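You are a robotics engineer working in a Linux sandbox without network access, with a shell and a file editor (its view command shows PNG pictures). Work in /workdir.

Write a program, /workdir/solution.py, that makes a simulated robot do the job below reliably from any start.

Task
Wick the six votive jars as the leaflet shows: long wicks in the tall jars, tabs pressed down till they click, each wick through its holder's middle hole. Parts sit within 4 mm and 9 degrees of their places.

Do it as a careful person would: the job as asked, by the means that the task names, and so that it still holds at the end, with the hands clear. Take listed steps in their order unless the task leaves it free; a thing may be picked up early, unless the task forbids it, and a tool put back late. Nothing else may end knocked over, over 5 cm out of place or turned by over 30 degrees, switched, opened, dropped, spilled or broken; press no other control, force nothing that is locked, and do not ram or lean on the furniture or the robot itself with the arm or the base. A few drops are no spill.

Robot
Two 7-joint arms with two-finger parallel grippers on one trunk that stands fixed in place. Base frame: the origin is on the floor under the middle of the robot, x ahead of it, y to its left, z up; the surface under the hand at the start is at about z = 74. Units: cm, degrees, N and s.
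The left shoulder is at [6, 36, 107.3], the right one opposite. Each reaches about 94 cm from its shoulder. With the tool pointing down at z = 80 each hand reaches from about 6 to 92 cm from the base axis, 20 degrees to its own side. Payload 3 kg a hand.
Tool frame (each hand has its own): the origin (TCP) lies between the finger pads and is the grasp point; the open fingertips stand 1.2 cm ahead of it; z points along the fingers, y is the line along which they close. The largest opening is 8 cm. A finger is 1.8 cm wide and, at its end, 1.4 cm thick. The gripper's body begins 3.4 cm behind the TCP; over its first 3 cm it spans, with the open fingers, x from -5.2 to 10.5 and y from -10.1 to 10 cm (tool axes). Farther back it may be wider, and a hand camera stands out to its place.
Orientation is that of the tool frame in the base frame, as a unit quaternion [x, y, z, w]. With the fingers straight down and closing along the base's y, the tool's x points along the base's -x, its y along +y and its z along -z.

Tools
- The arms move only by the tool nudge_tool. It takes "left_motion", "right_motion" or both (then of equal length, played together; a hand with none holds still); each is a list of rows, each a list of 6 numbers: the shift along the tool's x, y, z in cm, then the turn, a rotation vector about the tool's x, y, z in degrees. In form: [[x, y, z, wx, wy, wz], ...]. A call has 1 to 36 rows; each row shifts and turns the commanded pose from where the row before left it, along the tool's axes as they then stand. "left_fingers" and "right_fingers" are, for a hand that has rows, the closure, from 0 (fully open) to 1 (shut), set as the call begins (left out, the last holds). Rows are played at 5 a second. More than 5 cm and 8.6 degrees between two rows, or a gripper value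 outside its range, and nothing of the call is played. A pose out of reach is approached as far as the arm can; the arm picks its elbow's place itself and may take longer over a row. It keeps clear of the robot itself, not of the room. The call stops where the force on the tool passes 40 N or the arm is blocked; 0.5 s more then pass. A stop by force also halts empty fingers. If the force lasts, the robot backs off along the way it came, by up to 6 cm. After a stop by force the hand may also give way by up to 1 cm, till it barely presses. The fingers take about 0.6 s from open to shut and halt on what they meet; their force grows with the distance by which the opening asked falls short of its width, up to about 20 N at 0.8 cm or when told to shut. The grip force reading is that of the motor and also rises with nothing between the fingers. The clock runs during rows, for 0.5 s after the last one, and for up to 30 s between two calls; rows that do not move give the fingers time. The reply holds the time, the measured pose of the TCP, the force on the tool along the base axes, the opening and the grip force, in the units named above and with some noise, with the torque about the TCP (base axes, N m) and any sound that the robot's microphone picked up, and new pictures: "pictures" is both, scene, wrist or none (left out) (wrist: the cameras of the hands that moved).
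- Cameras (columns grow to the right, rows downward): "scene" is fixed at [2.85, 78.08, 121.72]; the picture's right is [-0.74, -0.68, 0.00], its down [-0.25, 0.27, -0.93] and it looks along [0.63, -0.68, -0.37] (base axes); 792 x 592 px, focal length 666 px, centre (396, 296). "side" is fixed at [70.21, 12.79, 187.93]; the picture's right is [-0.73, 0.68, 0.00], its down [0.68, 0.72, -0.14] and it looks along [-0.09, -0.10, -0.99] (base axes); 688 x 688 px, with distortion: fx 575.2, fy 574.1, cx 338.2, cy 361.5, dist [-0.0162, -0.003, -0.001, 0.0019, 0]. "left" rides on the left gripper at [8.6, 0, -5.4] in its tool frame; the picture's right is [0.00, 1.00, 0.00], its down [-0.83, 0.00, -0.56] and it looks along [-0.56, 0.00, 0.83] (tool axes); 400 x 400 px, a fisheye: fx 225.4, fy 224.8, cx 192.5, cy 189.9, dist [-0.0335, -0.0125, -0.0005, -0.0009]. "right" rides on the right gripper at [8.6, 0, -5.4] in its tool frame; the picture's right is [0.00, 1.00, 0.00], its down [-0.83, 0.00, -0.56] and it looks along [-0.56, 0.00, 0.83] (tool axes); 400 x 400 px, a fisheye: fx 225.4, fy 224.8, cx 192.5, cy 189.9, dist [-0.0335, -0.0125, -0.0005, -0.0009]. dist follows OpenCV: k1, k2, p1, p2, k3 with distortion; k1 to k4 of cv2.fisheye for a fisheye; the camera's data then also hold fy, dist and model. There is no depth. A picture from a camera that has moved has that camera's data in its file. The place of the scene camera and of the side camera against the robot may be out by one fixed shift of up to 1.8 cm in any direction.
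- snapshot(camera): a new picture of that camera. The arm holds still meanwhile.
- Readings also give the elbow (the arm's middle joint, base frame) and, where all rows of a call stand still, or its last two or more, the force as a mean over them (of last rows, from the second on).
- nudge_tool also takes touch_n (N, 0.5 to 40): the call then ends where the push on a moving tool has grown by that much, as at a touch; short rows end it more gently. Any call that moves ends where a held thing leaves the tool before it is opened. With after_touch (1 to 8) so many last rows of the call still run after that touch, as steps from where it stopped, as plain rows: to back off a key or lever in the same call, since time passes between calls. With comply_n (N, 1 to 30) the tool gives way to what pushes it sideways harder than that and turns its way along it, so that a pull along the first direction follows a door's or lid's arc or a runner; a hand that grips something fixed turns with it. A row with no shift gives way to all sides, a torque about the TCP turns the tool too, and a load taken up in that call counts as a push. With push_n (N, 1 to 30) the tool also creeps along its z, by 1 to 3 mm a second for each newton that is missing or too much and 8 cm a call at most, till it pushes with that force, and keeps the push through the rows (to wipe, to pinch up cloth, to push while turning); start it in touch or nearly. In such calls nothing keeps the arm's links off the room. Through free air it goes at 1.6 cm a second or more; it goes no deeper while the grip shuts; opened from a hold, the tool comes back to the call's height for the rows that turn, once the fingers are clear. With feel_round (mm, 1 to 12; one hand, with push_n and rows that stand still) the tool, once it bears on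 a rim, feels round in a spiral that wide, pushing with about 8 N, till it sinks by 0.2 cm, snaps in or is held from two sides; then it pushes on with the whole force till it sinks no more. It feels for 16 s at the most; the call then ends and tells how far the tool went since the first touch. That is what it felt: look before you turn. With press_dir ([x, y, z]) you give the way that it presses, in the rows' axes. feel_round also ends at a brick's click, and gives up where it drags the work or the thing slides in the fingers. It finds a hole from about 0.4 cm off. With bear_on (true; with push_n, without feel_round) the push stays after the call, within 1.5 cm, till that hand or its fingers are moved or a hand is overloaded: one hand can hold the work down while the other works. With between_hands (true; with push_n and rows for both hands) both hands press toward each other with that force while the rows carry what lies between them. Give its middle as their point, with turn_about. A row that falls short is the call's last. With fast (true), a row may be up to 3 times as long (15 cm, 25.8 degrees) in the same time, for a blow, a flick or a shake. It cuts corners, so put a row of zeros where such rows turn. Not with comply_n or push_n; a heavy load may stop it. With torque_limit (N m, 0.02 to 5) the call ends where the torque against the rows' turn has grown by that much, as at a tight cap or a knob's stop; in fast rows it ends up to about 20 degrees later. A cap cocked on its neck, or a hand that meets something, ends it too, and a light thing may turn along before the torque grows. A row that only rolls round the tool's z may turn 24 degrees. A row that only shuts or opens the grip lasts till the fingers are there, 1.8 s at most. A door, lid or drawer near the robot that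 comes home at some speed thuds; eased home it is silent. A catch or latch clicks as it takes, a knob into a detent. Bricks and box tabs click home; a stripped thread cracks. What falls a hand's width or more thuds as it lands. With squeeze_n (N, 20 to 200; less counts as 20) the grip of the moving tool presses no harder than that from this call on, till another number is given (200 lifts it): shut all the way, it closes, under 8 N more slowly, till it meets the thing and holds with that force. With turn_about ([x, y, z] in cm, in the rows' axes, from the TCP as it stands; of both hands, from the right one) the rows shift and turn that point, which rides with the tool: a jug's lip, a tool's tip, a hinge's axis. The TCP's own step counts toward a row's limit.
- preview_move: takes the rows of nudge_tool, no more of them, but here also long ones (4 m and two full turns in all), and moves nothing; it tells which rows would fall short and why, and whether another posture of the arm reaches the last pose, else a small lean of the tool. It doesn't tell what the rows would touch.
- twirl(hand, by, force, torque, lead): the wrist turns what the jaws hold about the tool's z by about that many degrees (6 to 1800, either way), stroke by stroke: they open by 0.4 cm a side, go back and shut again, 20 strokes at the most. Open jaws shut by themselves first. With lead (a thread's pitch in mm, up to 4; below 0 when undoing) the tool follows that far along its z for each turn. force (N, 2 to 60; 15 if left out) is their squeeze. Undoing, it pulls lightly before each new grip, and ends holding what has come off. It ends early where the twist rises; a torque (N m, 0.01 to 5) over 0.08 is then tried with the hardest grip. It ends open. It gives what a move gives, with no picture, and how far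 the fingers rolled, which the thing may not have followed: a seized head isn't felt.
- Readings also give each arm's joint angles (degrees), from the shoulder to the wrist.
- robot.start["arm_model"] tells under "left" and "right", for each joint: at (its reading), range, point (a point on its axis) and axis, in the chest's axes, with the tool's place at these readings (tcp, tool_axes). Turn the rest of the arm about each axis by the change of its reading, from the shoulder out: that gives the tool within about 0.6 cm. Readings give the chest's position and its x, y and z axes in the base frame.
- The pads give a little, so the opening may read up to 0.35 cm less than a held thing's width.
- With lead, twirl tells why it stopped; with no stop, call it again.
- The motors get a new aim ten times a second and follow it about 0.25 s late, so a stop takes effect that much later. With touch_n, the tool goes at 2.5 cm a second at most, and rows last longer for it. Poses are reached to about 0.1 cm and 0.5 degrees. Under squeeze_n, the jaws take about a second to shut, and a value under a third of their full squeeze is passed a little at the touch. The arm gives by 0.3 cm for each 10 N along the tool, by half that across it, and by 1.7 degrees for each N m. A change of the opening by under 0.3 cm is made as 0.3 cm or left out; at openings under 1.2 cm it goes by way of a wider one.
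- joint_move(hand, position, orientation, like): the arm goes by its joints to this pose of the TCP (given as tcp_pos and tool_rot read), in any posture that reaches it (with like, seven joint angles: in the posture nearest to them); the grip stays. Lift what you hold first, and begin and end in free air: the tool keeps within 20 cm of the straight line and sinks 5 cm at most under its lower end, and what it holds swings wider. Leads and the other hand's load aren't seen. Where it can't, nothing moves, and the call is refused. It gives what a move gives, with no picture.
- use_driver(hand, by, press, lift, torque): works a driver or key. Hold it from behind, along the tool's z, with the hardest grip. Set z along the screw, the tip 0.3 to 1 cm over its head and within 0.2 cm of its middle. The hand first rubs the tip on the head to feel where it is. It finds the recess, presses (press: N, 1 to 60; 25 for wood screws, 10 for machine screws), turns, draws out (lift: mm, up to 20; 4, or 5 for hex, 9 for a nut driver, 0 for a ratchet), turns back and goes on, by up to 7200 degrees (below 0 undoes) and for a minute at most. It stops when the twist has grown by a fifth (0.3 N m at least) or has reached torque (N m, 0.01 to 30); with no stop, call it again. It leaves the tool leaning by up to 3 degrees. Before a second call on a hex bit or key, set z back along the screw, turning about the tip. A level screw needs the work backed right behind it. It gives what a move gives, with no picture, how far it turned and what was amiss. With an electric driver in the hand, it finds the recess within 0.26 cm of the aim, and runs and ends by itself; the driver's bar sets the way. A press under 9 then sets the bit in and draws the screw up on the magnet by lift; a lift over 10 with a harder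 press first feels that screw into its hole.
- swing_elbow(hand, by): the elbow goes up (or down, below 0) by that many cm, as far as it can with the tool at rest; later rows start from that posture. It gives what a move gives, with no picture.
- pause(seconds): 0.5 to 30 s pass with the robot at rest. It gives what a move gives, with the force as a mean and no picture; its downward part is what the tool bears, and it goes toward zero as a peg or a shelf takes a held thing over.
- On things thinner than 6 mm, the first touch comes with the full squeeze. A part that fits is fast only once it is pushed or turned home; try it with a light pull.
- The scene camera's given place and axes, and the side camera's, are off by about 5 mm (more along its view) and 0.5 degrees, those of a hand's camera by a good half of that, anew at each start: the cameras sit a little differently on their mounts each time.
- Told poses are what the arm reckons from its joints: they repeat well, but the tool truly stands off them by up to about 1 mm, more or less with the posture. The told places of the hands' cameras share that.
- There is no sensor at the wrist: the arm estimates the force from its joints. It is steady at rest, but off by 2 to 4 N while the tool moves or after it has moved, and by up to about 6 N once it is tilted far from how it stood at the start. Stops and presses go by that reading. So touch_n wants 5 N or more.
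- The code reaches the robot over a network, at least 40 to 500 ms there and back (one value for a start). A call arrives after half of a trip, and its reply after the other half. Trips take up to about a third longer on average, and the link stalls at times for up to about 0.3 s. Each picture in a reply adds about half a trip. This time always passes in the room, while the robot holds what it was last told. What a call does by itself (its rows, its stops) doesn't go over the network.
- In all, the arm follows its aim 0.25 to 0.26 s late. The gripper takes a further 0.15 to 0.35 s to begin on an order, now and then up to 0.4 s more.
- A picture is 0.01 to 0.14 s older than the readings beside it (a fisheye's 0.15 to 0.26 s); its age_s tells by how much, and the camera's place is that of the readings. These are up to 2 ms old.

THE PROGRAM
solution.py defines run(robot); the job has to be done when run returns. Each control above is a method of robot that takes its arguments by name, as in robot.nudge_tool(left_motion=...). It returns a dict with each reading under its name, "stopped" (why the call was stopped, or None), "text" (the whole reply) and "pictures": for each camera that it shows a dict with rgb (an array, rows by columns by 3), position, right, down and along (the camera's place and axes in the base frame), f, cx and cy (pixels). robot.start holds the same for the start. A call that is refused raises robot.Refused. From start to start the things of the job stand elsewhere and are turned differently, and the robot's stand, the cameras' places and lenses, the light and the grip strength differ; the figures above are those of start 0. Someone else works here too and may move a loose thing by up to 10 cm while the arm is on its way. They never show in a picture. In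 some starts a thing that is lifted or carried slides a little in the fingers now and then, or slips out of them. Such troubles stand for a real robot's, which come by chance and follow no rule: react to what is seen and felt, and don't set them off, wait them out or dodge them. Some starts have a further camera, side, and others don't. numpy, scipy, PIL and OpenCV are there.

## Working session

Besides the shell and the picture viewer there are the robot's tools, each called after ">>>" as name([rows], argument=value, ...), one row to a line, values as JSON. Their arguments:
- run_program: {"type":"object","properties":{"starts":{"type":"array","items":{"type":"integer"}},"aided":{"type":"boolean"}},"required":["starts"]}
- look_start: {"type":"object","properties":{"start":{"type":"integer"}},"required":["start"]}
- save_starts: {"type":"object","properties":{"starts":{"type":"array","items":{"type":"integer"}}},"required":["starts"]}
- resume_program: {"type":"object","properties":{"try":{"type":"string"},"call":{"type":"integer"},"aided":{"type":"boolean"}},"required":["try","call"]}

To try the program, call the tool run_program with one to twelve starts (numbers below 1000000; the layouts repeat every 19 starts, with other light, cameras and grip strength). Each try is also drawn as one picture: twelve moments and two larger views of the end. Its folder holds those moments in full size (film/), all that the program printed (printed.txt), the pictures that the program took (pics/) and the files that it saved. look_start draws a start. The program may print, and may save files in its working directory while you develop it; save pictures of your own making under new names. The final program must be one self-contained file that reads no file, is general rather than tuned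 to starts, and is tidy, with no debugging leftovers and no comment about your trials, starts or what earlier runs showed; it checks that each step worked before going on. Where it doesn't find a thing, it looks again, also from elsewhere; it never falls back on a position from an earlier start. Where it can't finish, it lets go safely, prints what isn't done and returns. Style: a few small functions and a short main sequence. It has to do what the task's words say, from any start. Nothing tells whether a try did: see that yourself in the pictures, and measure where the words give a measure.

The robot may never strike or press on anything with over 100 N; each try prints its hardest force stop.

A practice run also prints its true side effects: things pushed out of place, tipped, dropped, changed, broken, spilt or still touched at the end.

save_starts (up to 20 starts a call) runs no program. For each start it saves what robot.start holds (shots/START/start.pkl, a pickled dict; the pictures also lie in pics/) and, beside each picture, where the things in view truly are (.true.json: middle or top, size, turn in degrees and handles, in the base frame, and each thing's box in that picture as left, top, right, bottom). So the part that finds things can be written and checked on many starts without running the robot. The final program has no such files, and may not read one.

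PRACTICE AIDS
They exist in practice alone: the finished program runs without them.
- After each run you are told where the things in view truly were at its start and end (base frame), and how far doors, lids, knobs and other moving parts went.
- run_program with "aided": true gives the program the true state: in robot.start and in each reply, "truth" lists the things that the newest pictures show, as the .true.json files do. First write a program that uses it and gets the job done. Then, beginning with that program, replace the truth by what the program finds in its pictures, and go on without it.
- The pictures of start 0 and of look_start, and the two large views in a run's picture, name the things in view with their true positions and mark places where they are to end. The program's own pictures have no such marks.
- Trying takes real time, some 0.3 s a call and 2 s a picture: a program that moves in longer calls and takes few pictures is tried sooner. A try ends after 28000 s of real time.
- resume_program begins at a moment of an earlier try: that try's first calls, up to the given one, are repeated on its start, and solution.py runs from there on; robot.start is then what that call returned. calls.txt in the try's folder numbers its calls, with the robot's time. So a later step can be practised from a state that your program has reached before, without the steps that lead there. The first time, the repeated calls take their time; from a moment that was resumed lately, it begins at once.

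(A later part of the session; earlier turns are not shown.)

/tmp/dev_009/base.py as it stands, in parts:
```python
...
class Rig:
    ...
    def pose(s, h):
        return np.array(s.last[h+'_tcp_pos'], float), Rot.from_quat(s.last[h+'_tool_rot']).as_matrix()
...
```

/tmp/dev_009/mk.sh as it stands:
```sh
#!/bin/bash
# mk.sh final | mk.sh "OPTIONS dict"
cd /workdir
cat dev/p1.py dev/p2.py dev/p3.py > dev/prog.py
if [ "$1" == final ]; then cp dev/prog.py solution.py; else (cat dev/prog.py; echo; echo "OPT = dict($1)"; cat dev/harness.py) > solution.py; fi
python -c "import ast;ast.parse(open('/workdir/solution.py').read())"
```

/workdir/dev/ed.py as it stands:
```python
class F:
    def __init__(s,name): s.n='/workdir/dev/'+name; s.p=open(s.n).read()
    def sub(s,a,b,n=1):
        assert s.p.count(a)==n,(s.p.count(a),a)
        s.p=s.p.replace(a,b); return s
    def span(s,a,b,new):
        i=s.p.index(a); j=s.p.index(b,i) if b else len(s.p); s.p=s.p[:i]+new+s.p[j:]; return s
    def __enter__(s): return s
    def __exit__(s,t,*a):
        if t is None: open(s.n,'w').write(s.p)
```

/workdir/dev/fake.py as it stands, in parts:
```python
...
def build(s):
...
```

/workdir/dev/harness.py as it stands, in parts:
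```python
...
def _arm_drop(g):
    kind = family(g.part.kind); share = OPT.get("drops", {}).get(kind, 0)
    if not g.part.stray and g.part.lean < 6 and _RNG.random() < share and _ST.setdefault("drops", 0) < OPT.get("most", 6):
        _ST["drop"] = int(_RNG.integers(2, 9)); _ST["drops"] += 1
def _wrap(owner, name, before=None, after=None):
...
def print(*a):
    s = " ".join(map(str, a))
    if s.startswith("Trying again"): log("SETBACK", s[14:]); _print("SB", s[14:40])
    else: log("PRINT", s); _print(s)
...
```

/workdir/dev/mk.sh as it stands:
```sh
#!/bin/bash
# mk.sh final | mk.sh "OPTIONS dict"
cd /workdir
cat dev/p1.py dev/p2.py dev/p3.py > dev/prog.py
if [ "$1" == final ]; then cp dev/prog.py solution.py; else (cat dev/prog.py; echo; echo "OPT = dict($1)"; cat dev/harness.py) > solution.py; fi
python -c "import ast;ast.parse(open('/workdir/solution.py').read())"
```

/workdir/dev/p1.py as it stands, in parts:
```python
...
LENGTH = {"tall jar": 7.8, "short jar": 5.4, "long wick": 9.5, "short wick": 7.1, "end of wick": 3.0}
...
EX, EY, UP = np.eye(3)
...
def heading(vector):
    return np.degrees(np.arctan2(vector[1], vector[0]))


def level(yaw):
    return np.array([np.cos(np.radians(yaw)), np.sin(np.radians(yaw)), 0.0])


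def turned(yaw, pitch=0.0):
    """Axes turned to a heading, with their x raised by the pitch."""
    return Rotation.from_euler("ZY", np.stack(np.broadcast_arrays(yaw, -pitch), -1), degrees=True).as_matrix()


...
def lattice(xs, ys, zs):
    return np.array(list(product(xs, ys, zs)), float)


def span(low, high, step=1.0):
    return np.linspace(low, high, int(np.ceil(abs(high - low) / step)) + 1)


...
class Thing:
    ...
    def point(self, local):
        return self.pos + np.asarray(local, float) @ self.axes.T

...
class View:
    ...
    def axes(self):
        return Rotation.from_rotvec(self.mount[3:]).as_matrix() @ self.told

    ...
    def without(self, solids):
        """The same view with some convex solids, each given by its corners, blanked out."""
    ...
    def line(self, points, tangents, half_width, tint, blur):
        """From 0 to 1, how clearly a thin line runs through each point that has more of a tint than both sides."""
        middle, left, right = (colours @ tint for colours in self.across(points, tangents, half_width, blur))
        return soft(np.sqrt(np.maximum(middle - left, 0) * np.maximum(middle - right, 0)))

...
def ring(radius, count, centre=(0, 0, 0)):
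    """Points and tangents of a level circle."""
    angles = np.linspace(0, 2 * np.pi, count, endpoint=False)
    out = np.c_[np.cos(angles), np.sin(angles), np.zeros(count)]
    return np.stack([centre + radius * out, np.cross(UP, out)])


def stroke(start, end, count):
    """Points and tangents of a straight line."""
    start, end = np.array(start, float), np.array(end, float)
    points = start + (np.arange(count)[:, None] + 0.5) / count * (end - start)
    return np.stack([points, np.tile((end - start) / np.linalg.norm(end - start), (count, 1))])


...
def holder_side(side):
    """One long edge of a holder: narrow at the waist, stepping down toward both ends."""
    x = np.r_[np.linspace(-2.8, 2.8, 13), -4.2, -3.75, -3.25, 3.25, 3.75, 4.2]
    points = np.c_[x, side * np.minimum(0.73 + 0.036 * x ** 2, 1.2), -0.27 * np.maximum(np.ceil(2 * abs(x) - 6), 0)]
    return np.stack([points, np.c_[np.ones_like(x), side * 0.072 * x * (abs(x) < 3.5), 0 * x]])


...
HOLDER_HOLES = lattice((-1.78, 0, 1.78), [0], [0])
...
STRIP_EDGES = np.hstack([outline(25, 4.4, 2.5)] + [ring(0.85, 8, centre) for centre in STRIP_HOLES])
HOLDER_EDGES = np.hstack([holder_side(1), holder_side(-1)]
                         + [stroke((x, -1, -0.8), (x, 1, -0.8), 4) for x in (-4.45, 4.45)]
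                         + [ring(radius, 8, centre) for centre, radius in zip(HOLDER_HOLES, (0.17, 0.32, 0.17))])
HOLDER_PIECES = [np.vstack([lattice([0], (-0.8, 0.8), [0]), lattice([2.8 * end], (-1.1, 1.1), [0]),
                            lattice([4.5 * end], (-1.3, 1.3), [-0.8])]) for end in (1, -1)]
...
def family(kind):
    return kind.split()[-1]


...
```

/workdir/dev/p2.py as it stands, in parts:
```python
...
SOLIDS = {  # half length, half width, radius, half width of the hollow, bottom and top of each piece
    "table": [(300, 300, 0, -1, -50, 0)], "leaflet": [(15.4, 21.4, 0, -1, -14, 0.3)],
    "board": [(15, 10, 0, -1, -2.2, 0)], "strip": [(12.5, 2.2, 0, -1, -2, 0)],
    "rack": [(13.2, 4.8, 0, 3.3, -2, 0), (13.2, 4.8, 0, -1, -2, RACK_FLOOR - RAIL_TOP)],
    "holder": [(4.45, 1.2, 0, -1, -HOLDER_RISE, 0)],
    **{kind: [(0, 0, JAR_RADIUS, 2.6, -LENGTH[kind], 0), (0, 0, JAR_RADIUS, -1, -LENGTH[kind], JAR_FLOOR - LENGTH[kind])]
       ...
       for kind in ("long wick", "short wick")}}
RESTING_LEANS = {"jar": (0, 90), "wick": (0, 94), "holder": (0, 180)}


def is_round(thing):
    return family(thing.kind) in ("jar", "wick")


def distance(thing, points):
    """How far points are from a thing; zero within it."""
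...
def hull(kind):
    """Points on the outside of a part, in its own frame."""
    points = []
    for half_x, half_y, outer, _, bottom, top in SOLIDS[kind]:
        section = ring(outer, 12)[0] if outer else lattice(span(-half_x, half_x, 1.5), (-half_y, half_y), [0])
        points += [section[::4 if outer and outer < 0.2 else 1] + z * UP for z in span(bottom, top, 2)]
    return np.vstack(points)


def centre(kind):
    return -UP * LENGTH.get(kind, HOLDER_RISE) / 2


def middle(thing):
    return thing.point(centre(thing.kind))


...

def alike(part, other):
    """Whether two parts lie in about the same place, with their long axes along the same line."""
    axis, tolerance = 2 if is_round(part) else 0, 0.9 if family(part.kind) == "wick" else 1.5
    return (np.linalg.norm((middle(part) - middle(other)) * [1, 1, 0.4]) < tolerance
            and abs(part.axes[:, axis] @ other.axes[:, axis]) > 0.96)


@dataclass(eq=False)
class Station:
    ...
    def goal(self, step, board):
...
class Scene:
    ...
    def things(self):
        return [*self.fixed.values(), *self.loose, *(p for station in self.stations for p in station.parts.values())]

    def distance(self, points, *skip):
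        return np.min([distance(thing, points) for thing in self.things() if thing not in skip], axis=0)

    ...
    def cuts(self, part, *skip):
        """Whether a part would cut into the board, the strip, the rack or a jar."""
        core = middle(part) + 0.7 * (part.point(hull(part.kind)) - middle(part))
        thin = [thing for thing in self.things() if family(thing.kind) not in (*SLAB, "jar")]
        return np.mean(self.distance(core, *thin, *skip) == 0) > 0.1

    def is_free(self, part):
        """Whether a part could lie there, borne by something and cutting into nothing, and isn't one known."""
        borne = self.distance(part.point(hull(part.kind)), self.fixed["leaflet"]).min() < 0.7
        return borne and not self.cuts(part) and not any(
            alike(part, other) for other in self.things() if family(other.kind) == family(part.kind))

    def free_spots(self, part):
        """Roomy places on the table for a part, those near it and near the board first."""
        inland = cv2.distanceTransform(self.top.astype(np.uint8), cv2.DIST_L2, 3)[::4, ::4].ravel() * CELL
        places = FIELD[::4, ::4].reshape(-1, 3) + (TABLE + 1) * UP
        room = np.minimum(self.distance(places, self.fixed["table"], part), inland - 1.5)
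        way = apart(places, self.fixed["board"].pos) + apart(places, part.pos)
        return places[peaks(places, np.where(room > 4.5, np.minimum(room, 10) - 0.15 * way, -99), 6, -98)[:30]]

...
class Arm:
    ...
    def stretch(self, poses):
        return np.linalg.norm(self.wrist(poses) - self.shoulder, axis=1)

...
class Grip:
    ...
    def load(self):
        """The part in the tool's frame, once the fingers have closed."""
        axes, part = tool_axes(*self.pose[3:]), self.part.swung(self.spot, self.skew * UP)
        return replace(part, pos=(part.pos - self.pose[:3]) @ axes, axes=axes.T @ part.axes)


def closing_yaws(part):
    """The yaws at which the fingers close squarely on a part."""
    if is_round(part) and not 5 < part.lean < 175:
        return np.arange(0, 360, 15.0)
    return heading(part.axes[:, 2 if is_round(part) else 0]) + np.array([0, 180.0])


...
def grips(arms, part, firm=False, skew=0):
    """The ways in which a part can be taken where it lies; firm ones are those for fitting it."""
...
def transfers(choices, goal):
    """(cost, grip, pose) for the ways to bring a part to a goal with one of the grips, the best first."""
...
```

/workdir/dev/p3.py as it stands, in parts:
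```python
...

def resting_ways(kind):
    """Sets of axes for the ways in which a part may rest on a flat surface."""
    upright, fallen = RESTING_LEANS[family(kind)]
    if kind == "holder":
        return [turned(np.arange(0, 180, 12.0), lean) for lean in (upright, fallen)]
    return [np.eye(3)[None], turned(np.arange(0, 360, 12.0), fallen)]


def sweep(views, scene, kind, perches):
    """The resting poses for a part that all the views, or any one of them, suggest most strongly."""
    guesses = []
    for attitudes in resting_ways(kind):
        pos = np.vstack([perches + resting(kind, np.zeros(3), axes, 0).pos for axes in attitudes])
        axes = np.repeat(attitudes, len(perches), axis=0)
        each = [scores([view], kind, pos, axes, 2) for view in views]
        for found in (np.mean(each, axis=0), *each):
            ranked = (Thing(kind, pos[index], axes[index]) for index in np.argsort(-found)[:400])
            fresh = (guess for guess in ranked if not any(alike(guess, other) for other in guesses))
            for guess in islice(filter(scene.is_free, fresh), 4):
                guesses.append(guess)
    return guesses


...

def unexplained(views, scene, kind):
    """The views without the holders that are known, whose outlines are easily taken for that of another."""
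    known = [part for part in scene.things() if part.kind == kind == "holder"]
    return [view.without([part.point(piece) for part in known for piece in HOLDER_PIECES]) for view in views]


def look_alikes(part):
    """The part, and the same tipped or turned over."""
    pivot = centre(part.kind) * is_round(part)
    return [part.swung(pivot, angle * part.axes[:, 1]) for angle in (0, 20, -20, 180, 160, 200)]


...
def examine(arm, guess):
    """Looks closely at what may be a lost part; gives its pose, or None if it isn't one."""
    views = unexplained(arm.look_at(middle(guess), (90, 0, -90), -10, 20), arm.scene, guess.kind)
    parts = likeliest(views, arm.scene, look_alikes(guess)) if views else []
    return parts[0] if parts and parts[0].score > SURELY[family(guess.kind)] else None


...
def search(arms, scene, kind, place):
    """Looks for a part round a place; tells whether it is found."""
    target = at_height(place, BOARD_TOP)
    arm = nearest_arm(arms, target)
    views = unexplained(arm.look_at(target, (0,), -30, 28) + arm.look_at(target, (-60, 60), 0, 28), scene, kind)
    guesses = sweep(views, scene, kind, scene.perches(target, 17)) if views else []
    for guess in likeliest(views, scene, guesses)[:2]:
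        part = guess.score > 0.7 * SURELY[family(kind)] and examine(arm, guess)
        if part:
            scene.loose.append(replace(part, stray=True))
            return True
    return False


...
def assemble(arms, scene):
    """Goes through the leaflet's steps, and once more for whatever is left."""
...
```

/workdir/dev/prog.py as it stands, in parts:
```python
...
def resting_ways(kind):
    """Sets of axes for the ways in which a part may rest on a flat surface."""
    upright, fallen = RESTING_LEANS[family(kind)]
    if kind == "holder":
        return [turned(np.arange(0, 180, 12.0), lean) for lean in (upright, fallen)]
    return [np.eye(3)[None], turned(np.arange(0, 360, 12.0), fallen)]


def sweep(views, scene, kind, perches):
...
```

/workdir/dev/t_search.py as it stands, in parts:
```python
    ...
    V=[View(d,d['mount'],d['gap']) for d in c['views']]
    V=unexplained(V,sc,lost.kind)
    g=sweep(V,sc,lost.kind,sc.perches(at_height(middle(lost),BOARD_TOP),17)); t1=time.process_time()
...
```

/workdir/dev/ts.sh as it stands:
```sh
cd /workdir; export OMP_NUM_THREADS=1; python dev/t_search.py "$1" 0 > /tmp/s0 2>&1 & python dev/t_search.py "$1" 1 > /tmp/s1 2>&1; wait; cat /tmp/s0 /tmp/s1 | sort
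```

```bash
cd /workdir && cat > /tmp/t14.py <<'E'
import sys; sys.path.insert(0,'/workdir/dev')
import fake as F, prog as P, numpy as np
_m=P.moves
def moves(arms,sc,goal):
    if goal.kind=='holder':
        parts=[p for p in sc.loose if p.kind=='holder']
        if len(parts)<=2:
            print('goal',goal.pos,[(p.pos,round(p.yaw)) for p in parts])
            for p in parts:
              for a in arms:
                g=P.grips([a],p,True); print('  ',a.name,len(g),[(x.pose,round(x.cost,1),a.stretch(x.pose[None])) for x in sorted(g,key=lambda x:x.cost)[:1]],[(round(c,1),po) for c,_,po in P.transfers(g,goal)[:1]])
    return _m(arms,sc,goal)
P.moves=moves
rb,arms,sc=F.build(14); P.assemble(arms,sc)
E
python /tmp/t14.py | cut -c1-220; bash dev/ts.sh holder | cut -c1-170
```

```text
goal [56.5 13.2 82.9] [(array([ 47.2, -17.9,  76.9]), 163), (array([53.4,  2.6, 76.9]), 163)]
   left 21 [(array([ 47.2, -17.9,  77.7, -17. ,   0. ]), np.float64(0.4), array([59.7]))] [(np.float64(2.5), array([ 56.5,  13.2,  83.7, -91. ,   0. ]))]
   right 28 [(array([ 47.2, -17.9,  77.7, -17. ,   0. ]), np.float64(0.8), array([37.2]))] [(np.float64(2.7), array([56.5, 13.2, 83.7, 89. ,  0. ]))]
   left 0 [] []
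   right 0 [] []
goal [46.5 13.4 82.9] [(array([53.4,  2.6, 76.9]), 163)]
   left 0 [] []
   right 0 [] []
goal [46.5 13.4 82.9] [(array([66. ,  0. , 74.9]), 45)]
   left 13 [(array([66. , -0. , 75.7, 45. ,  0. ]), np.float64(0.8), array([62.1]))] [(np.float64(3.1), array([ 46.5,  13.4,  83.7, -91. ,   0. ]))]
   right 13 [(array([66. , -0. , 75.7, 45. ,  0. ]), np.float64(0.5), array([62.1]))] [(np.float64(2.1), array([46.5, 13.4, 83.7, 89. ,  0. ]))]
16#490   (76.5, 0) 6+12s s0.81 l0 e0.2/-0.0 | s0.44 l8 e2.2/-1.0 ==> s0.83 l0 e0.2/-0.0 | s0.38 l11 e1.9/-0.8
19#855   (74.5, 0) 7+13s s0.69 l0 e0.1/-0.0 | s0.44 l161 e2.0/-0.8 ==> s0.79 l0 e0.1/-0.0 | s0.72 l170 e0.8/0.8
20#420   (75.7, 3) 7+10s s0.73 l3 e0.0/-0.0 | s0.49 l27 e3.6/1.7 ==> s0.80 l4 e0.0/-0.0 | s0.47 l25 e2.9/1.9
21#343   (76.5, 0) 7+13s s0.75 l0 e0.1/-0.0 | s0.38 l168 e4.8/-0.0 ==> s0.81 l0 e0.1/-0.0 | s0.33 l170 e4.9/-0.1
21#406   (75.7, 0) 7+13s s0.54 l180 e2.0/0.8 | s0.39 l144 e3.4/-0.5 ==> s0.52 l170 e2.1/0.8 | s0.50 l143 e1.7/-0.2
22#300   (76.5, 0) 8+14s s0.76 l0 e0.2/-0.0 | s0.36 l163 e4.0/0.6 ==> s0.82 l0 e0.2/-0.0 | s0.34 l169 e4.1/0.3
22#385   (76.5, 0) 9+10s s0.77 l0 e0.2/-0.0 ==> s0.81 l0 e0.2/-0.0
24#836   (76.8, 5) 9+16s s0.30 l152 e4.7/0.4 | s0.29 l167 e7.5/-0.3 ==> s0.27 l159 e7.8/-0.5
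24#937   (75.4, 163) 9+13s s0.64 l0 e10.1/1.1 | s0.56 l166 e0.1/-0.1 ==> s0.73 l0 e10.2/1.1 | s0.64 l163 e0.3/0.2
25#338   (76.0, 21) 7+15s s0.48 l113 e3.1/-2.1 | s0.42 l169 e0.5/0.2 ==> s0.58 l103 e4.2/-3.1 | s0.53 l145 e1.0/1.0
27#474   (74.5, 180) 8+12s s0.61 l6 e0.8/-0.7 | s0.45 l8 e2.9/-0.3 ==> s0.71 l173 e0.3/0.2 | s0.51 l171 e1.9/0.3
27#514   (75.6, 2) 8+12s s0.72 l180 e0.9/0.9 | s0.51 l3 e1.9/-0.1 ==> s0.74 l170 e0.9/0.8 | s0.74 l172 e0.8/0.8
27#558   (74.5, 0) 7+14s s0.72 l0 e0.1/-0.0 | s0.42 l24 e17.5/9.1 ==> s0.75 l0 e0.1/-0.0 | s0.36 l138 e16.5/9.7
28#454   (75.7, 0) 6+9s s0.69 l180 e0.8/0.8 | s0.39 l16 e3.8/0.4 ==> s0.72 l180 e0.8/0.8 | s0.51 l168 e2.1/1.1
30#628   (76.0, 20) 9+14s s0.62 l20 e0.2/-0.1 | s0.40 l3 e3.8/-0.1 ==> s0.69 l20 e0.1/-0.0 | s0.40 l0 e4.0/0.5
```

```bash
cd /workdir/dev && cat > /tmp/e2.py <<'E'
import sys; sys.path.insert(0,'/workdir/dev')
from ed import F
with F('p2.py') as f:
    f.span('    points = []\n    for half_x, half_y, outer','\n\ndef centre','''    if kind == "holder":
        return np.vstack([HOLDER_RIM[0], HOLDER_RIM[0, ::2] - 0.1 * UP])
    return np.vstack([ring(outer, 12 if outer > 0.2 else 3)[0] + z * UP
                      for _, _, outer, _, bottom, top in SOLIDS[kind] for z in span(bottom, top, 2)])
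''')
    f.sub('''        return borne and not self.cuts(part) and not any(''','''        on_edge = part.kind == "holder" and 55 < part.lean < 125
        return borne and not on_edge and not self.cuts(part) and not any(''')
    f.sub('''        core = middle(part) + 0.7 * (part.point(hull(part.kind)) - middle(part))
''','''        core = middle(part) + 0.8 * (part.point(hull(part.kind)) - middle(part)) + 0.25 * UP
''')
with F('p1.py') as f:
    f.span('HOLDER_EDGES = ','HOLDER_PIECES','''HOLDER_RIM = np.hstack([holder_side(1), holder_side(-1)]
                       + [stroke((x, -1, -0.8), (x, 1, -0.8), 4) for x in (-4.45, 4.45)])
HOLDER_EDGES = np.hstack([HOLDER_RIM] + [ring(size, 8, hole) for hole, size in zip(HOLDER_HOLES, (0.17, 0.32, 0.17))])
''')
E
python /tmp/e2.py && ./mk.sh final && cd .. && bash dev/ts.sh holder | cut -c1-170; cat dev/bak/p[123].py > /tmp/old/prog.py 2>/dev/null || (mkdir -p /tmp/old; cat dev/bak/p[123].py > /tmp/old/prog.py); sed "s#/workdir/dev#/tmp/old#" dev/fake.py > /tmp/old/fake.py; python /tmp/old/fake.py 14
```

```text
16#490   (76.5, 0) 8+12s s0.81 l0 e0.1/-0.0 | s0.49 l142 e2.4/-1.7 ==> s0.83 l0 e0.2/-0.0
19#855   (74.5, 0) 10+14s s0.69 l0 e0.1/-0.0 | s0.34 l0 e4.8/-0.0 ==> s0.79 l0 e0.1/-0.0 | s0.41 l31 e3.6/0.7
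20#420   (75.7, 3) 8+16s s0.73 l3 e0.0/-0.0 | s0.51 l3 e2.1/0.2 ==> s0.80 l4 e0.0/-0.0 | s0.55 l139 e1.7/-0.4
21#343   (76.5, 0) 10+14s s0.75 l0 e0.1/-0.0 | s0.38 l169 e4.8/-0.0 ==> s0.81 l0 e0.1/-0.0 | s0.34 l170 e5.0/0.1
21#406   (75.7, 0) 8+11s s0.78 l2 e0.1/-0.0 | s0.36 l22 e4.2/-0.9 ==> s0.82 l1 e0.2/0.0 | s0.46 l130 e3.5/-0.9
22#300   (76.5, 0) 9+12s s0.76 l0 e0.2/-0.0 | s0.39 l19 e3.9/-0.6 ==> s0.82 l0 e0.1/-0.0 | s0.34 l163 e3.9/0.3
22#385   (76.5, 0) 7+7s s0.77 l0 e0.2/-0.0 ==> s0.81 l0 e0.2/-0.0
24#836   (76.8, 5) 7+12s s0.51 l162 e0.3/0.3 | s0.31 l127 e4.8/-1.5 ==> 
24#937   (75.4, 163) 7+12s s0.64 l0 e10.1/1.1 | s0.56 l166 e0.1/-0.1 ==> s0.73 l0 e10.2/1.1 | s0.64 l163 e0.3/0.2
25#338   (76.0, 21) 7+12s s0.60 l21 e0.1/0.0 | s0.38 l6 e4.6/1.0 ==> s0.62 l23 e0.2/0.1 | s0.39 l10 e4.6/1.0
27#474   (74.5, 180) 7+11s s0.67 l172 e0.2/0.1 | s0.45 l169 e2.8/0.5 ==> s0.71 l172 e0.3/0.2 | s0.51 l171 e1.9/0.2
27#514   (75.6, 2) 6+9s s0.78 l2 e0.1/-0.1 | s0.48 l17 e2.6/1.4 ==> s0.82 l2 e0.2/0.0 | s0.43 l27 e2.1/0.4
27#558   (74.5, 0) 6+10s s0.72 l0 e0.1/-0.0 | s0.45 l155 e18.8/9.0 ==> s0.75 l0 e0.1/-0.0 | s0.33 l139 e17.3/8.5
28#454   (75.7, 0) 6+6s s0.76 l3 e0.1/-0.1 ==> s0.81 l2 e0.2/0.1
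30#628   (76.0, 20) 7+11s s0.62 l21 e0.2/-0.1 | s0.42 l0 e4.0/0.5 ==> s0.69 l20 e0.1/-0.0 | s0.41 l9 e4.0/0.7
14 left 0 12s R30>45 R30>45 R30/10>30 R15>60 R15>45 L-30/10>-15 R-17>89 R-17>89 R-17>89 R-17>89 L-17>-91 L-17/-20[-3.8] DOWN[66.  0.]l0t-20 L45>-91 bash: /tmp/old/prog.py: No such file or directory
```

```bash
cd /workdir && bash dev/ts.sh wick | cut -c1-150 | awk '{print}' | head -30; bash dev/ts.sh jar | cut -c1-150; sed -i 's/_RNG.integers(2, 9)/_RNG.integers(2, 13)/' dev/harness.py; dev/mk.sh "drops=dict(jar=.1,wick=.3,holder=.3),most=4,calls=1000,wall=2700"
```

```text
16#174   (79.7, 0) 2+5s s0.73 l0 e1.1/1.1 | s0.48 l0 e12.5/1.1 ==> s0.66 l0 e0.2/0.1
16#210   (75.5, 108) 2+5s s0.50 l7 e1.4/1.4 | s0.48 l15 e6.7/5.9 ==> s0.47 l29 e4.7/4.3 | s0.44 l12 e4.7/4.1
16#326   (75.7, 110) 2+5s s0.68 l108 e0.3/0.2 | s0.50 l9 e11.2/4.9 ==> s0.73 l109 e0.2/0.2 | s0.48 l11 e11.4/5.0
16#402   None 2+5s s0.51 l23 [ 61.1 -17.   79.8] | s0.45 l15 [ 61.2 -20.9  79.7] ==> 
16#438   None 2+5s s0.44 l17 [ 61.5 -16.9  80. ] | s0.41 l0 [ 61.4 -25.3  79.6] ==> s0.32 l12 [ 62.1 -26.1  79.5]
19#257   (75.6, 109) 2+5s s0.57 l113 e1.3/0.6 | s0.46 l75 e21.4/-0.6 ==> s0.72 l109 e0.2/0.2 | s0.49 l96 e21.8/-0.6
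19#531   (75.7, 110) 2+5s s0.68 l109 e0.3/0.2 | s0.64 l94 e13.0/-1.3 ==> s0.67 l109 e0.3/0.1 | s0.69 l94 e13.0/-1.3
20#164   (79.7, 0) 2+5s s0.65 l0 e1.1/1.1 | s0.49 l16 e7.0/1.5 ==> s0.63 l0 e0.1/0.1 | s0.50 l14 e7.4/0.8
20#217   (74.4, 94) 2+7s s0.62 l94 e0.2/0.0 | s0.38 l13 e24.7/11.9 ==> s0.67 l94 e0.1/0.0
20#239   (74.4, 94) 2+7s s0.63 l94 e0.1/0.0 | s0.56 l0 e15.5/6.4 ==> s0.68 l94 e0.1/0.0 | s0.46 l11 e15.8/6.5
21#161   (80.9, 0) 3+7s s0.57 l0 e0.3/-0.1 | s0.43 l96 e17.2/-4.1 ==> s0.57 l1 e0.6/0.5 | s0.42 l92 e17.1/-4.1
21#231   None 3+7s s0.59 l0 [ 53.9 -14.7  77.6] | s0.46 l91 [41.5 -9.5 76.8] ==> s0.63 l0 [ 53.9 -14.9  77.6] | s0.48 l93 [43.5 -9.2 77. ]
23#223   None 3+7s s0.44 l91 [ 64.  -25.1  76.9] | s0.44 l86 [ 68.3 -33.6  76.7] ==> s0.51 l89 [ 65.9 -24.4  76.9] | s0.46 l96 [ 68.8 -33.5  77.1]
23#260   None 3+7s s0.43 l87 [ 64.2 -20.4  76.8] | s0.43 l88 [ 64.2 -25.9  76.9] ==> s0.52 l87 [ 64.6 -20.3  76.8] | s0.40 l113 [ 63.8 -26.1  77.5]
24#621   (75.5, 108) 3+8s s0.60 l107 e0.3/0.2 | s0.50 l0 e4.3/4.3 ==> s0.65 l107 e0.3/0.2 | s0.40 l10 e4.7/4.2
24#794   None 3+8s s0.61 l0 [63.4 -3.7 77.6] | s0.57 l36 [74.5 -4.9 77.8] ==> s0.66 l0 [63.4 -3.7 77.6] | s0.55 l35 [74.4 -4.9 77.8]
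25#238   (79.7, 0) 4+8s s0.60 l0 e1.1/1.1 | s0.46 l0 e12.1/1.1 ==> s0.65 l0 e0.1/0.1
26#228   (76.3, 90) 3+7s s0.63 l94 e0.4/0.1 | s0.48 l5 e20.5/1.7 ==> s0.68 l94 e0.2/0.1 | s0.58 l26 e20.9/2.7
26#264   (80.9, 0) 3+9s s0.63 l1 e0.3/0.3 | s0.48 l25 e12.9/-2.7 ==> s0.65 l0 e0.2/-0.1 | s0.50 l22 e12.9/-2.4
26#404   None 3+8s s0.67 l116 [ 66.1 -24.5  75.8] | s0.45 l89 [ 54.4 -20.2  77. ] ==> s0.73 l116 [ 66.1 -24.5  75.9] | s0.42 l84 [ 54.5 -20.1  76.8]
27#221   (80.9, 0) 3+8s s0.59 l1 e0.3/0.3 | s0.38 l20 e17.0/-1.0 ==> s0.61 l0 e0.3/-0.1 | s0.42 l28 e17.6/-2.1
27#273   None 4+8s s0.52 l89 [ 43.9 -19.3  76.8] | s0.42 l15 [ 59.5 -21.7  80.1] ==> s0.47 l87 [ 43.7 -19.2  76.7]
27#329   None 3+7s s0.65 l94 [ 55.7 -13.9  74.5] | s0.51 l89 [ 45.  -11.8  76.7] ==> s0.69 l94 [ 55.8 -13.9  74.5] | s0.43 l89 [ 45.2 -11.9  76.7]
28#214   (80.9, 0) 3+7s s0.62 l0 e0.2/-0.1 | s0.52 l0 e16.5/-0.1 ==> s0.59 l0 e0.2/-0.1 | s0.66 l24 e15.7/-0.7
28#296   None 3+8s s0.48 l90 [ 59.4 -20.2  76.8] | s0.46 l89 [ 57.8 -17.3  76.8] ==> s0.51 l85 [ 59.5 -20.2  76.6] | s0.45 l86 [ 57.5 -16.3  76.6]
30#199   (74.4, 94) 3+7s s0.59 l94 e0.0/0.0 | s0.58 l94 e2.3/0.0 ==> s0.64 l94 e0.1/0.0 | s0.64 l94 e0.2/0.1
30#252   (74.4, 94) 3+7s s0.57 l94 e1.1/0.0 | s0.53 l94 e2.2/0.0 ==> s0.64 l94 e0.1/0.0 | s0.64 l94 e0.1/0.1
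30#308   (79.7, 0) 3+7s s0.59 l1 e1.5/1.5 | s0.46 l20 e17.3/-1.4 ==> s0.58 l0 e0.1/0.1 | s0.58 l19 e17.0/-1.5
30#376   None 3+8s s0.58 l94 [ 63.9 -11.4  74.5] | s0.43 l84 [ 51.2 -18.4  76.7] ==> s0.66 l94 [ 63.  -11.3  74.5] | s0.44 l86 [ 51.2 -19.4  76.8]
19#198   (76.7, 0) 5+14s s0.59 l0 e0.1/0.0 | s0.23 l67 e3.2/0.1 ==> s0.71 l0 e0.1/0.0 | s0.71 l0 e0.2/0.0
19#72    (76.9, 90) 8+13s s0.35 l90 e0.2/-0.0 | s0.31 l99 e11.1/0.6 ==> s0.38 l90 e0.2/-0.0 | s0.31 l109 e11.2/0.4
25#105   (77.9, 0) 6+11s s0.66 l0 e0.2/0.0 | s0.21 l94 e15.9/0.7 ==> s0.75 l0 e0.1/0.0
25#166   (76.7, 0) 7+13s s0.64 l0 e0.1/0.0 | s0.26 l60 e3.6/-0.8 ==> s0.70 l0 e0.1/0.0 | s0.38 l26 e1.6/-0.7
26#131   (76.7, 0) 6+12s s0.66 l0 e0.1/0.0 | s0.31 l37 e20.2/3.1 ==> s0.72 l0 e0.1/0.0 | s0.29 l47 e21.0/2.6
26#169   (76.7, 0) 5+11s s0.64 l0 e0.1/0.0 | s0.27 l67 e3.7/-0.3 ==> s0.72 l0 e0.2/0.0 | s0.32 l38 e2.3/-0.7
26#58    (77.9, 0) 5+10s s0.67 l0 e0.2/0.0 | s0.25 l0 e12.2/0.0 ==> s0.78 l0 e0.2/0.0 | s0.17 l148 e12.0/-0.0
27#93    (77.9, 0) 5+11s s0.62 l0 e0.2/0.0 | s0.27 l103 e17.3/-0.7 ==> s0.75 l0 e0.2/0.0 | s0.31 l74 e17.2/-0.3
28#91    (78.7, 25) 6+12s s0.57 l24 e0.1/-0.1 | s0.23 l66 e16.5/-2.0 ==> s0.69 l25 e0.2/0.1 | s0.26 l126 e16.8/-1.6
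30#159   (76.7, 0) 6+11s s0.64 l0 e0.1/0.0 | s0.23 l67 e2.8/0.6 ==> s0.71 l0 e0.1/0.0 | s0.37 l28 e1.6/-0.7
30#88    (77.9, 0) 6+13s s0.68 l0 e0.1/0.0 | s0.14 l0 e10.3/0.0 ==> s0.77 l0 e0.1/0.0 | s0.24 l165 e10.8/-0.3
```

```bash
cd /workdir && for c in 23:223 23:260 28:296 27:273 16:210 16:402 16:438; do s=${c%:*}; n=${c#*:}; echo "== $c"; grep -A400 -m1 "#$n SEARCH" runs/011_start$s/log.txt | grep -E "SEARCH" | head -2 | cut -c1-170; done
cat > /tmp/v.py <<'E'
import sys,pickle; sys.path.insert(0,'dev')
import numpy as np,cv2
C=pickle.load(open('/tmp/cases.pkl','rb'))
ims=[]
for k in ('23#223','23#260','28#296','27#273','16#210','16#402'):
    c=[c for c in C if k in c['name']][0]
    im=cv2.resize(c['views'][1]['rgb'][20:300,60:340,::-1],None,fx=2,fy=2,interpolation=cv2.INTER_CUBIC); cv2.putText(im,k,(5,20),0,.7,(0,0,255),2); ims.append(im)
cv2.imwrite('/tmp/v.png',np.vstack([np.hstack(ims[:3]),np.hstack(ims[3:])]))
E
python /tmp/v.py
```

```text
== 23:223
 502.7 #223 SEARCH short wick [ 78.83 -31.66  85.68] []
 552.5 #236 SEARCHED <short wick [ 78.55 -31.8   78.86] y-0 l1 s0.66>
== 23:260
 598.2 #260 SEARCH short wick [ 78.8  -27.7   89.37] []
 646.3 #273 SEARCHED <short wick [ 78.76 -27.74  78.8 ] y-0 l1 s0.64>
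== 28:296
 644.8 #296 SEARCH short wick [ 74.57 -15.04  85.89] []
 688.9 #309 SEARCHED <short wick [ 74.49 -15.04  78.83] y-0 l1 s0.62>
== 27:273
 655.7 #273 SEARCH short wick [ 59.67 -26.17  84.12] []
 704.4 #286 SEARCHED <short wick [ 59.49 -26.33  78.82] y0 l1 s0.66>
== 16:210
 508.2 #210 SEARCH long wick [63.77 -9.82 90.43] [([64.5, -5.6, 79.7], 82.0, 0), ([68.1, -6.9, 75.5], 132.0, 108)]
 558.3 #222 SEARCHED <long wick [68.03 -7.09 75.67] y46 l105 s0.68 | err [-0.07 -0.19  0.17] tilt108>
== 16:402
1016.7 #402 SEARCH short wick [ 61.69 -25.49  85.68] []
1068.4 #415 SEARCHED <short wick [ 61.69 -25.5   78.76] y-0 l1 s0.70>
== 16:438
1119.0 #438 SEARCH short wick [ 62.41 -21.46  84.14] []
1170.8 #451 SEARCHED <short wick [ 62.14 -21.51  78.84] y-0 l0 s0.68>
```

View /tmp/v.png

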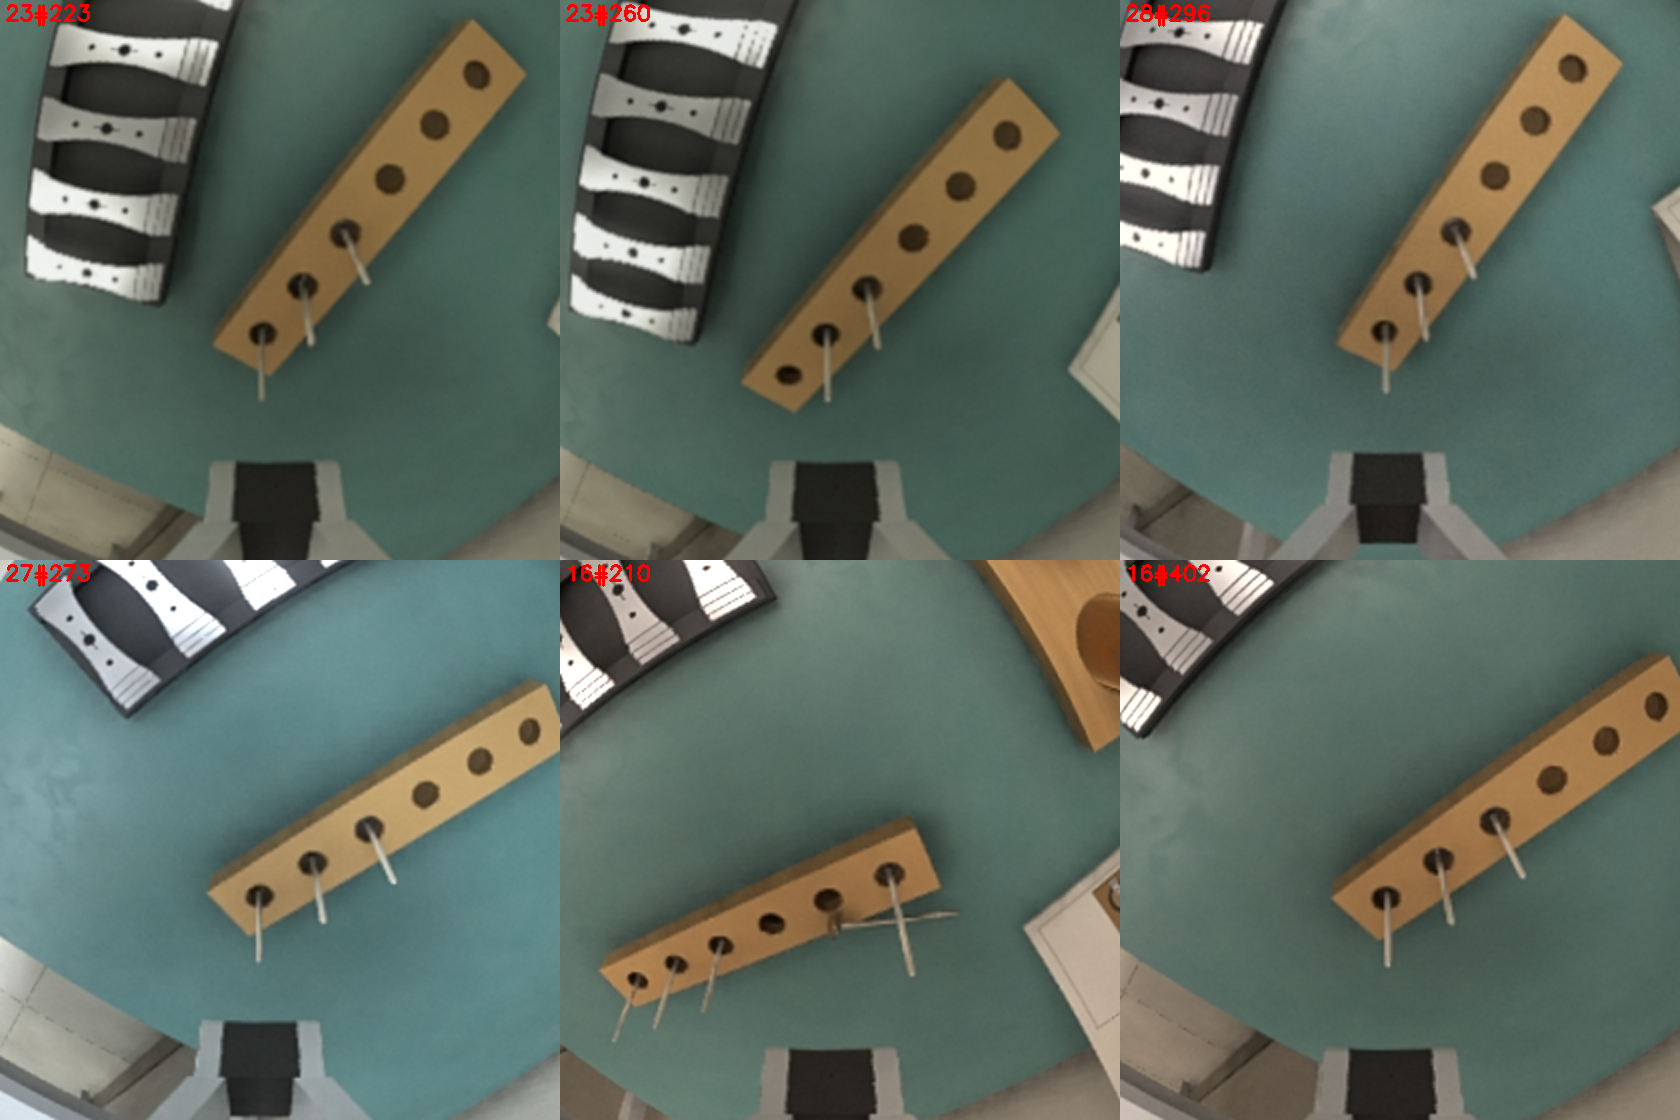

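```bash
cd /workdir/dev && cat > /tmp/e3.py <<'E'
import sys; sys.path.insert(0,'/workdir/dev')
from ed import F
with F('p2.py') as f:
    f.sub('''        core = middle(part) + 0.8 * (part.point(hull(part.kind)) - middle(part)) + 0.25 * UP
''','''        may_sink = 0.9 if is_round(part) and part.lean < 30 else 0.25
        core = middle(part) + 0.8 * (part.point(hull(part.kind)) - middle(part)) + may_sink * UP
''')
E
python /tmp/e3.py && ./mk.sh final && cd .. && bash dev/ts.sh wick | cut -c1-150 | sed -E 's/ [0-9]+\+[0-9]+s//'
```

```text
16#174   (79.7, 0) s0.73 l0 e1.1/1.1 | s0.48 l0 e12.5/1.1 ==> s0.66 l0 e0.2/0.1
16#210   (75.5, 108) s0.50 l7 e1.4/1.4 | s0.48 l15 e6.7/5.9 ==> s0.47 l29 e4.7/4.3 | s0.44 l12 e4.7/4.1
16#326   (75.7, 110) s0.68 l108 e0.3/0.2 | s0.50 l9 e11.2/4.9 ==> s0.73 l109 e0.2/0.2 | s0.48 l11 e11.4/5.0
16#402   None s0.65 l0 [ 61.7 -25.4  78.6] | s0.51 l23 [ 61.1 -17.   79.8] ==> s0.70 l0 [ 61.7 -25.5  78.6] | s0.43 l169 [ 62.4 -17.5  80.7]
16#438   None s0.62 l0 [ 62.1 -21.4  78.6] | s0.44 l17 [ 61.5 -16.9  80. ] ==> s0.68 l0 [ 62.1 -21.5  78.6] | s0.41 l165 [ 62.3 -16.9  80. ]
19#257   (75.6, 109) s0.57 l114 e1.3/0.6 | s0.48 l21 e8.9/5.0 ==> s0.72 l109 e0.2/0.2
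19#531   (75.7, 110) s0.68 l109 e0.3/0.2 | s0.64 l94 e13.0/-1.3 ==> s0.67 l109 e0.3/0.1 | s0.69 l94 e13.0/-1.3
20#164   (79.7, 0) s0.65 l0 e1.1/1.1 | s0.49 l16 e7.0/1.5 ==> s0.63 l0 e0.1/0.1 | s0.50 l14 e7.4/0.7
20#217   (74.4, 94) s0.62 l94 e0.2/0.0 | s0.38 l13 e24.7/11.9 ==> s0.67 l94 e0.1/0.0
20#239   (74.4, 94) s0.63 l94 e0.1/0.0 | s0.56 l0 e15.5/6.4 ==> s0.68 l94 e0.1/0.0 | s0.46 l11 e15.8/6.5
21#161   (80.9, 0) s0.57 l0 e0.3/-0.1 | s0.43 l96 e17.2/-4.1 ==> s0.57 l1 e0.6/0.5 | s0.42 l92 e17.1/-4.1
21#231   None s0.59 l0 [ 53.9 -14.7  77.6] | s0.46 l91 [41.5 -9.5 76.8] ==> s0.63 l0 [ 53.9 -14.9  77.6] | s0.40 l88 [41.4 -9.4 76.7]
23#223   None s0.61 l0 [ 78.5 -31.8  78.6] | s0.44 l91 [ 64.  -25.1  76.9] ==> s0.67 l0 [ 78.6 -31.8  78.6] | s0.51 l89 [ 65.9 -24.4  76.9]
23#260   None s0.68 l0 [ 78.8 -27.7  78.6] | s0.43 l87 [ 64.2 -20.4  76.8] ==> s0.68 l0 [ 78.7 -27.7  78.6] | s0.52 l87 [ 64.6 -20.3  76.8]
24#621   (75.5, 108) s0.60 l107 e0.3/0.2 | s0.50 l0 e4.4/4.3 ==> s0.65 l107 e0.3/0.2 | s0.40 l10 e4.7/4.2
24#794   None s0.61 l0 [63.4 -3.7 77.6] | s0.58 l37 [74.5 -4.8 77.8] ==> s0.66 l0 [63.4 -3.7 77.6] | s0.55 l35 [74.4 -4.9 77.8]
25#238   (79.7, 0) s0.60 l0 e1.1/1.1 | s0.46 l0 e12.1/1.1 ==> s0.65 l0 e0.1/0.1
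26#228   (76.3, 90) s0.63 l94 e0.3/0.1 | s0.48 l5 e20.5/1.8 ==> s0.68 l94 e0.2/0.1 | s0.58 l26 e20.9/2.7
26#264   (80.9, 0) s0.64 l1 e0.3/0.3 | s0.51 l18 e9.4/-1.8 ==> s0.65 l0 e0.2/-0.1 | s0.44 l13 e9.7/-1.8
26#404   None s0.56 l65 [ 65.3 -24.3  75.4] | s0.49 l106 [ 68.1 -25.1  76.5] ==> s0.73 l115 [ 66.1 -24.5  75.8] | s0.73 l116 [ 66.1 -24.5  75.9]
27#221   (80.9, 0) s0.59 l1 e0.3/0.3 | s0.39 l83 e19.3/-4.1 ==> s0.61 l0 e0.3/-0.1 | s0.43 l75 e19.3/-4.0
27#273   None s0.64 l0 [ 59.5 -26.4  78.6] | s0.52 l88 [ 43.9 -19.3  76.8] ==> s0.66 l0 [ 59.5 -26.3  78.6] | s0.47 l87 [ 43.7 -19.2  76.7]
27#329   None s0.65 l94 [ 55.7 -13.9  74.5] | s0.51 l89 [ 45.  -11.8  76.7] ==> s0.69 l94 [ 55.8 -13.9  74.5] | s0.43 l89 [ 45.2 -11.9  76.7]
28#214   (80.9, 0) s0.62 l0 e0.2/-0.1 | s0.46 l84 e18.7/-6.1 ==> s0.59 l0 e0.2/-0.1 | s0.50 l95 e18.8/-6.0
28#296   None s0.61 l0 [ 74.5 -15.   78.6] | s0.48 l90 [ 59.4 -20.2  76.8] ==> s0.64 l0 [ 74.5 -15.   78.6] | s0.51 l84 [ 59.4 -20.2  76.6]
30#199   (74.4, 94) s0.59 l94 e0.0/0.0 | s0.58 l94 e2.3/0.0 ==> s0.64 l94 e0.1/0.0 | s0.64 l94 e0.2/0.1
30#252   (74.4, 94) s0.57 l94 e1.1/0.0 | s0.53 l94 e2.2/0.0 ==> s0.64 l94 e0.1/0.0 | s0.64 l94 e0.1/0.1
30#308   (79.7, 0) s0.59 l1 e1.5/1.5 | s0.48 l25 e17.3/-0.9 ==> s0.58 l0 e0.1/0.1 | s0.57 l18 e17.3/-1.8
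30#376   None s0.57 l94 [ 63.9 -11.4  74.5] | s0.43 l84 [ 51.2 -18.4  76.7] ==> s0.66 l94 [ 63.  -11.3  74.5] | s0.44 l86 [ 51.2 -19.4  76.8]
```

```bash
cd /workdir/dev && cat > /tmp/e4.py <<'E'
import sys; sys.path.insert(0,'/workdir/dev')
from ed import F
with F('p2.py') as f:
    f.sub("for z in span(bottom, top, 2)])","for z in span(bottom, top, 1.4)])")
    f.span('    def is_free(self','    def free_spots','''    def bears(self, part):
        """Whether something bears a part up on both sides of its middle."""
        points = part.point(hull(part.kind))
        touching = points[self.distance(points, self.fixed["leaflet"]) < 0.7] - middle(part)
        offsets = touching @ level(heading(long_axis(part)))
        return (offsets < 0.5).any() and (offsets > -0.5).any() and not (part.kind == "holder" and 55 < part.lean < 125)

    def is_free(self, part):
        """Whether a part could lie there, and isn't one of those known."""
        known = any(alike(part, other) for other in self.things() if family(other.kind) == family(part.kind))
        return not known and self.bears(part) and not self.cuts(part)

''')
    f.span('def alike(part','@dataclass(eq=False)','''def long_axis(part):
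    return part.axes[:, 2 if is_round(part) else 0]


def alike(part, other):
    """Whether two parts lie in about the same place, with their long axes along the same line."""
    return (np.linalg.norm((middle(part) - middle(other)) * [1, 1, 0.4]) < (0.9 if family(part.kind) == "wick" else 1.5)
            and abs(long_axis(part) @ long_axis(other)) > 0.96)


''')
    f.sub("heading(part.axes[:, 2 if is_round(part) else 0]) + np","heading(long_axis(part)) + np")
    f.sub('''"holder": (0, 180)}
''','''"holder": (0, 180)}
PROPPED_LEANS = {"jar": (), "wick": (25, 72, 109), "holder": (20,)}
''')
with F('p3.py') as f:
    f.span('def resting_ways','def sweep','''def resting_ways(kind):
    """Sets of axes for the ways in which a part may lie flat or propped up."""
    for lean in RESTING_LEANS[family(kind)] + PROPPED_LEANS[family(kind)]:
        yield turned(np.arange(0, 360 if lean % 180 else 180 if kind == "holder" else 1, 12.0), lean)


''')
    f.span('def unexplained(','def look_alikes','''def unexplained(views, scene):
    """The views without the holders and wicks that are known, which are easily taken for another."""
    pieces = [part.point(piece) for part in scene.things() if part.kind == "holder" for piece in HOLDER_PIECES]
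    pieces += [part.point(lattice((-0.3, 0.3), (-0.3, 0.3), (0, -LENGTH[part.kind])))
               for part in scene.things() if family(part.kind) == "wick"]
    return [view.without(pieces) for view in views]


''')
    f.sub("20), arm.scene, guess.kind)","20), arm.scene)")
    f.sub("0, 28), scene, kind)","0, 28), scene)")
E
python /tmp/e4.py && sed -i 's/unexplained(V,sc,lost.kind)/unexplained(V,sc)/; s/,sc,lost.kind)$/,sc)/' t_search.py && ./mk.sh final && cd .. && bash dev/ts.sh "" | cut -c1-150 | sed -E 's/ \| s([0-9.]+) l([0-9]+) [^=]*/ |\1l\2 /g'
```

```text
Still running in the background as job /tmp/bash_jobs.1000/12f7ac3407f2 (pid 5869).
```

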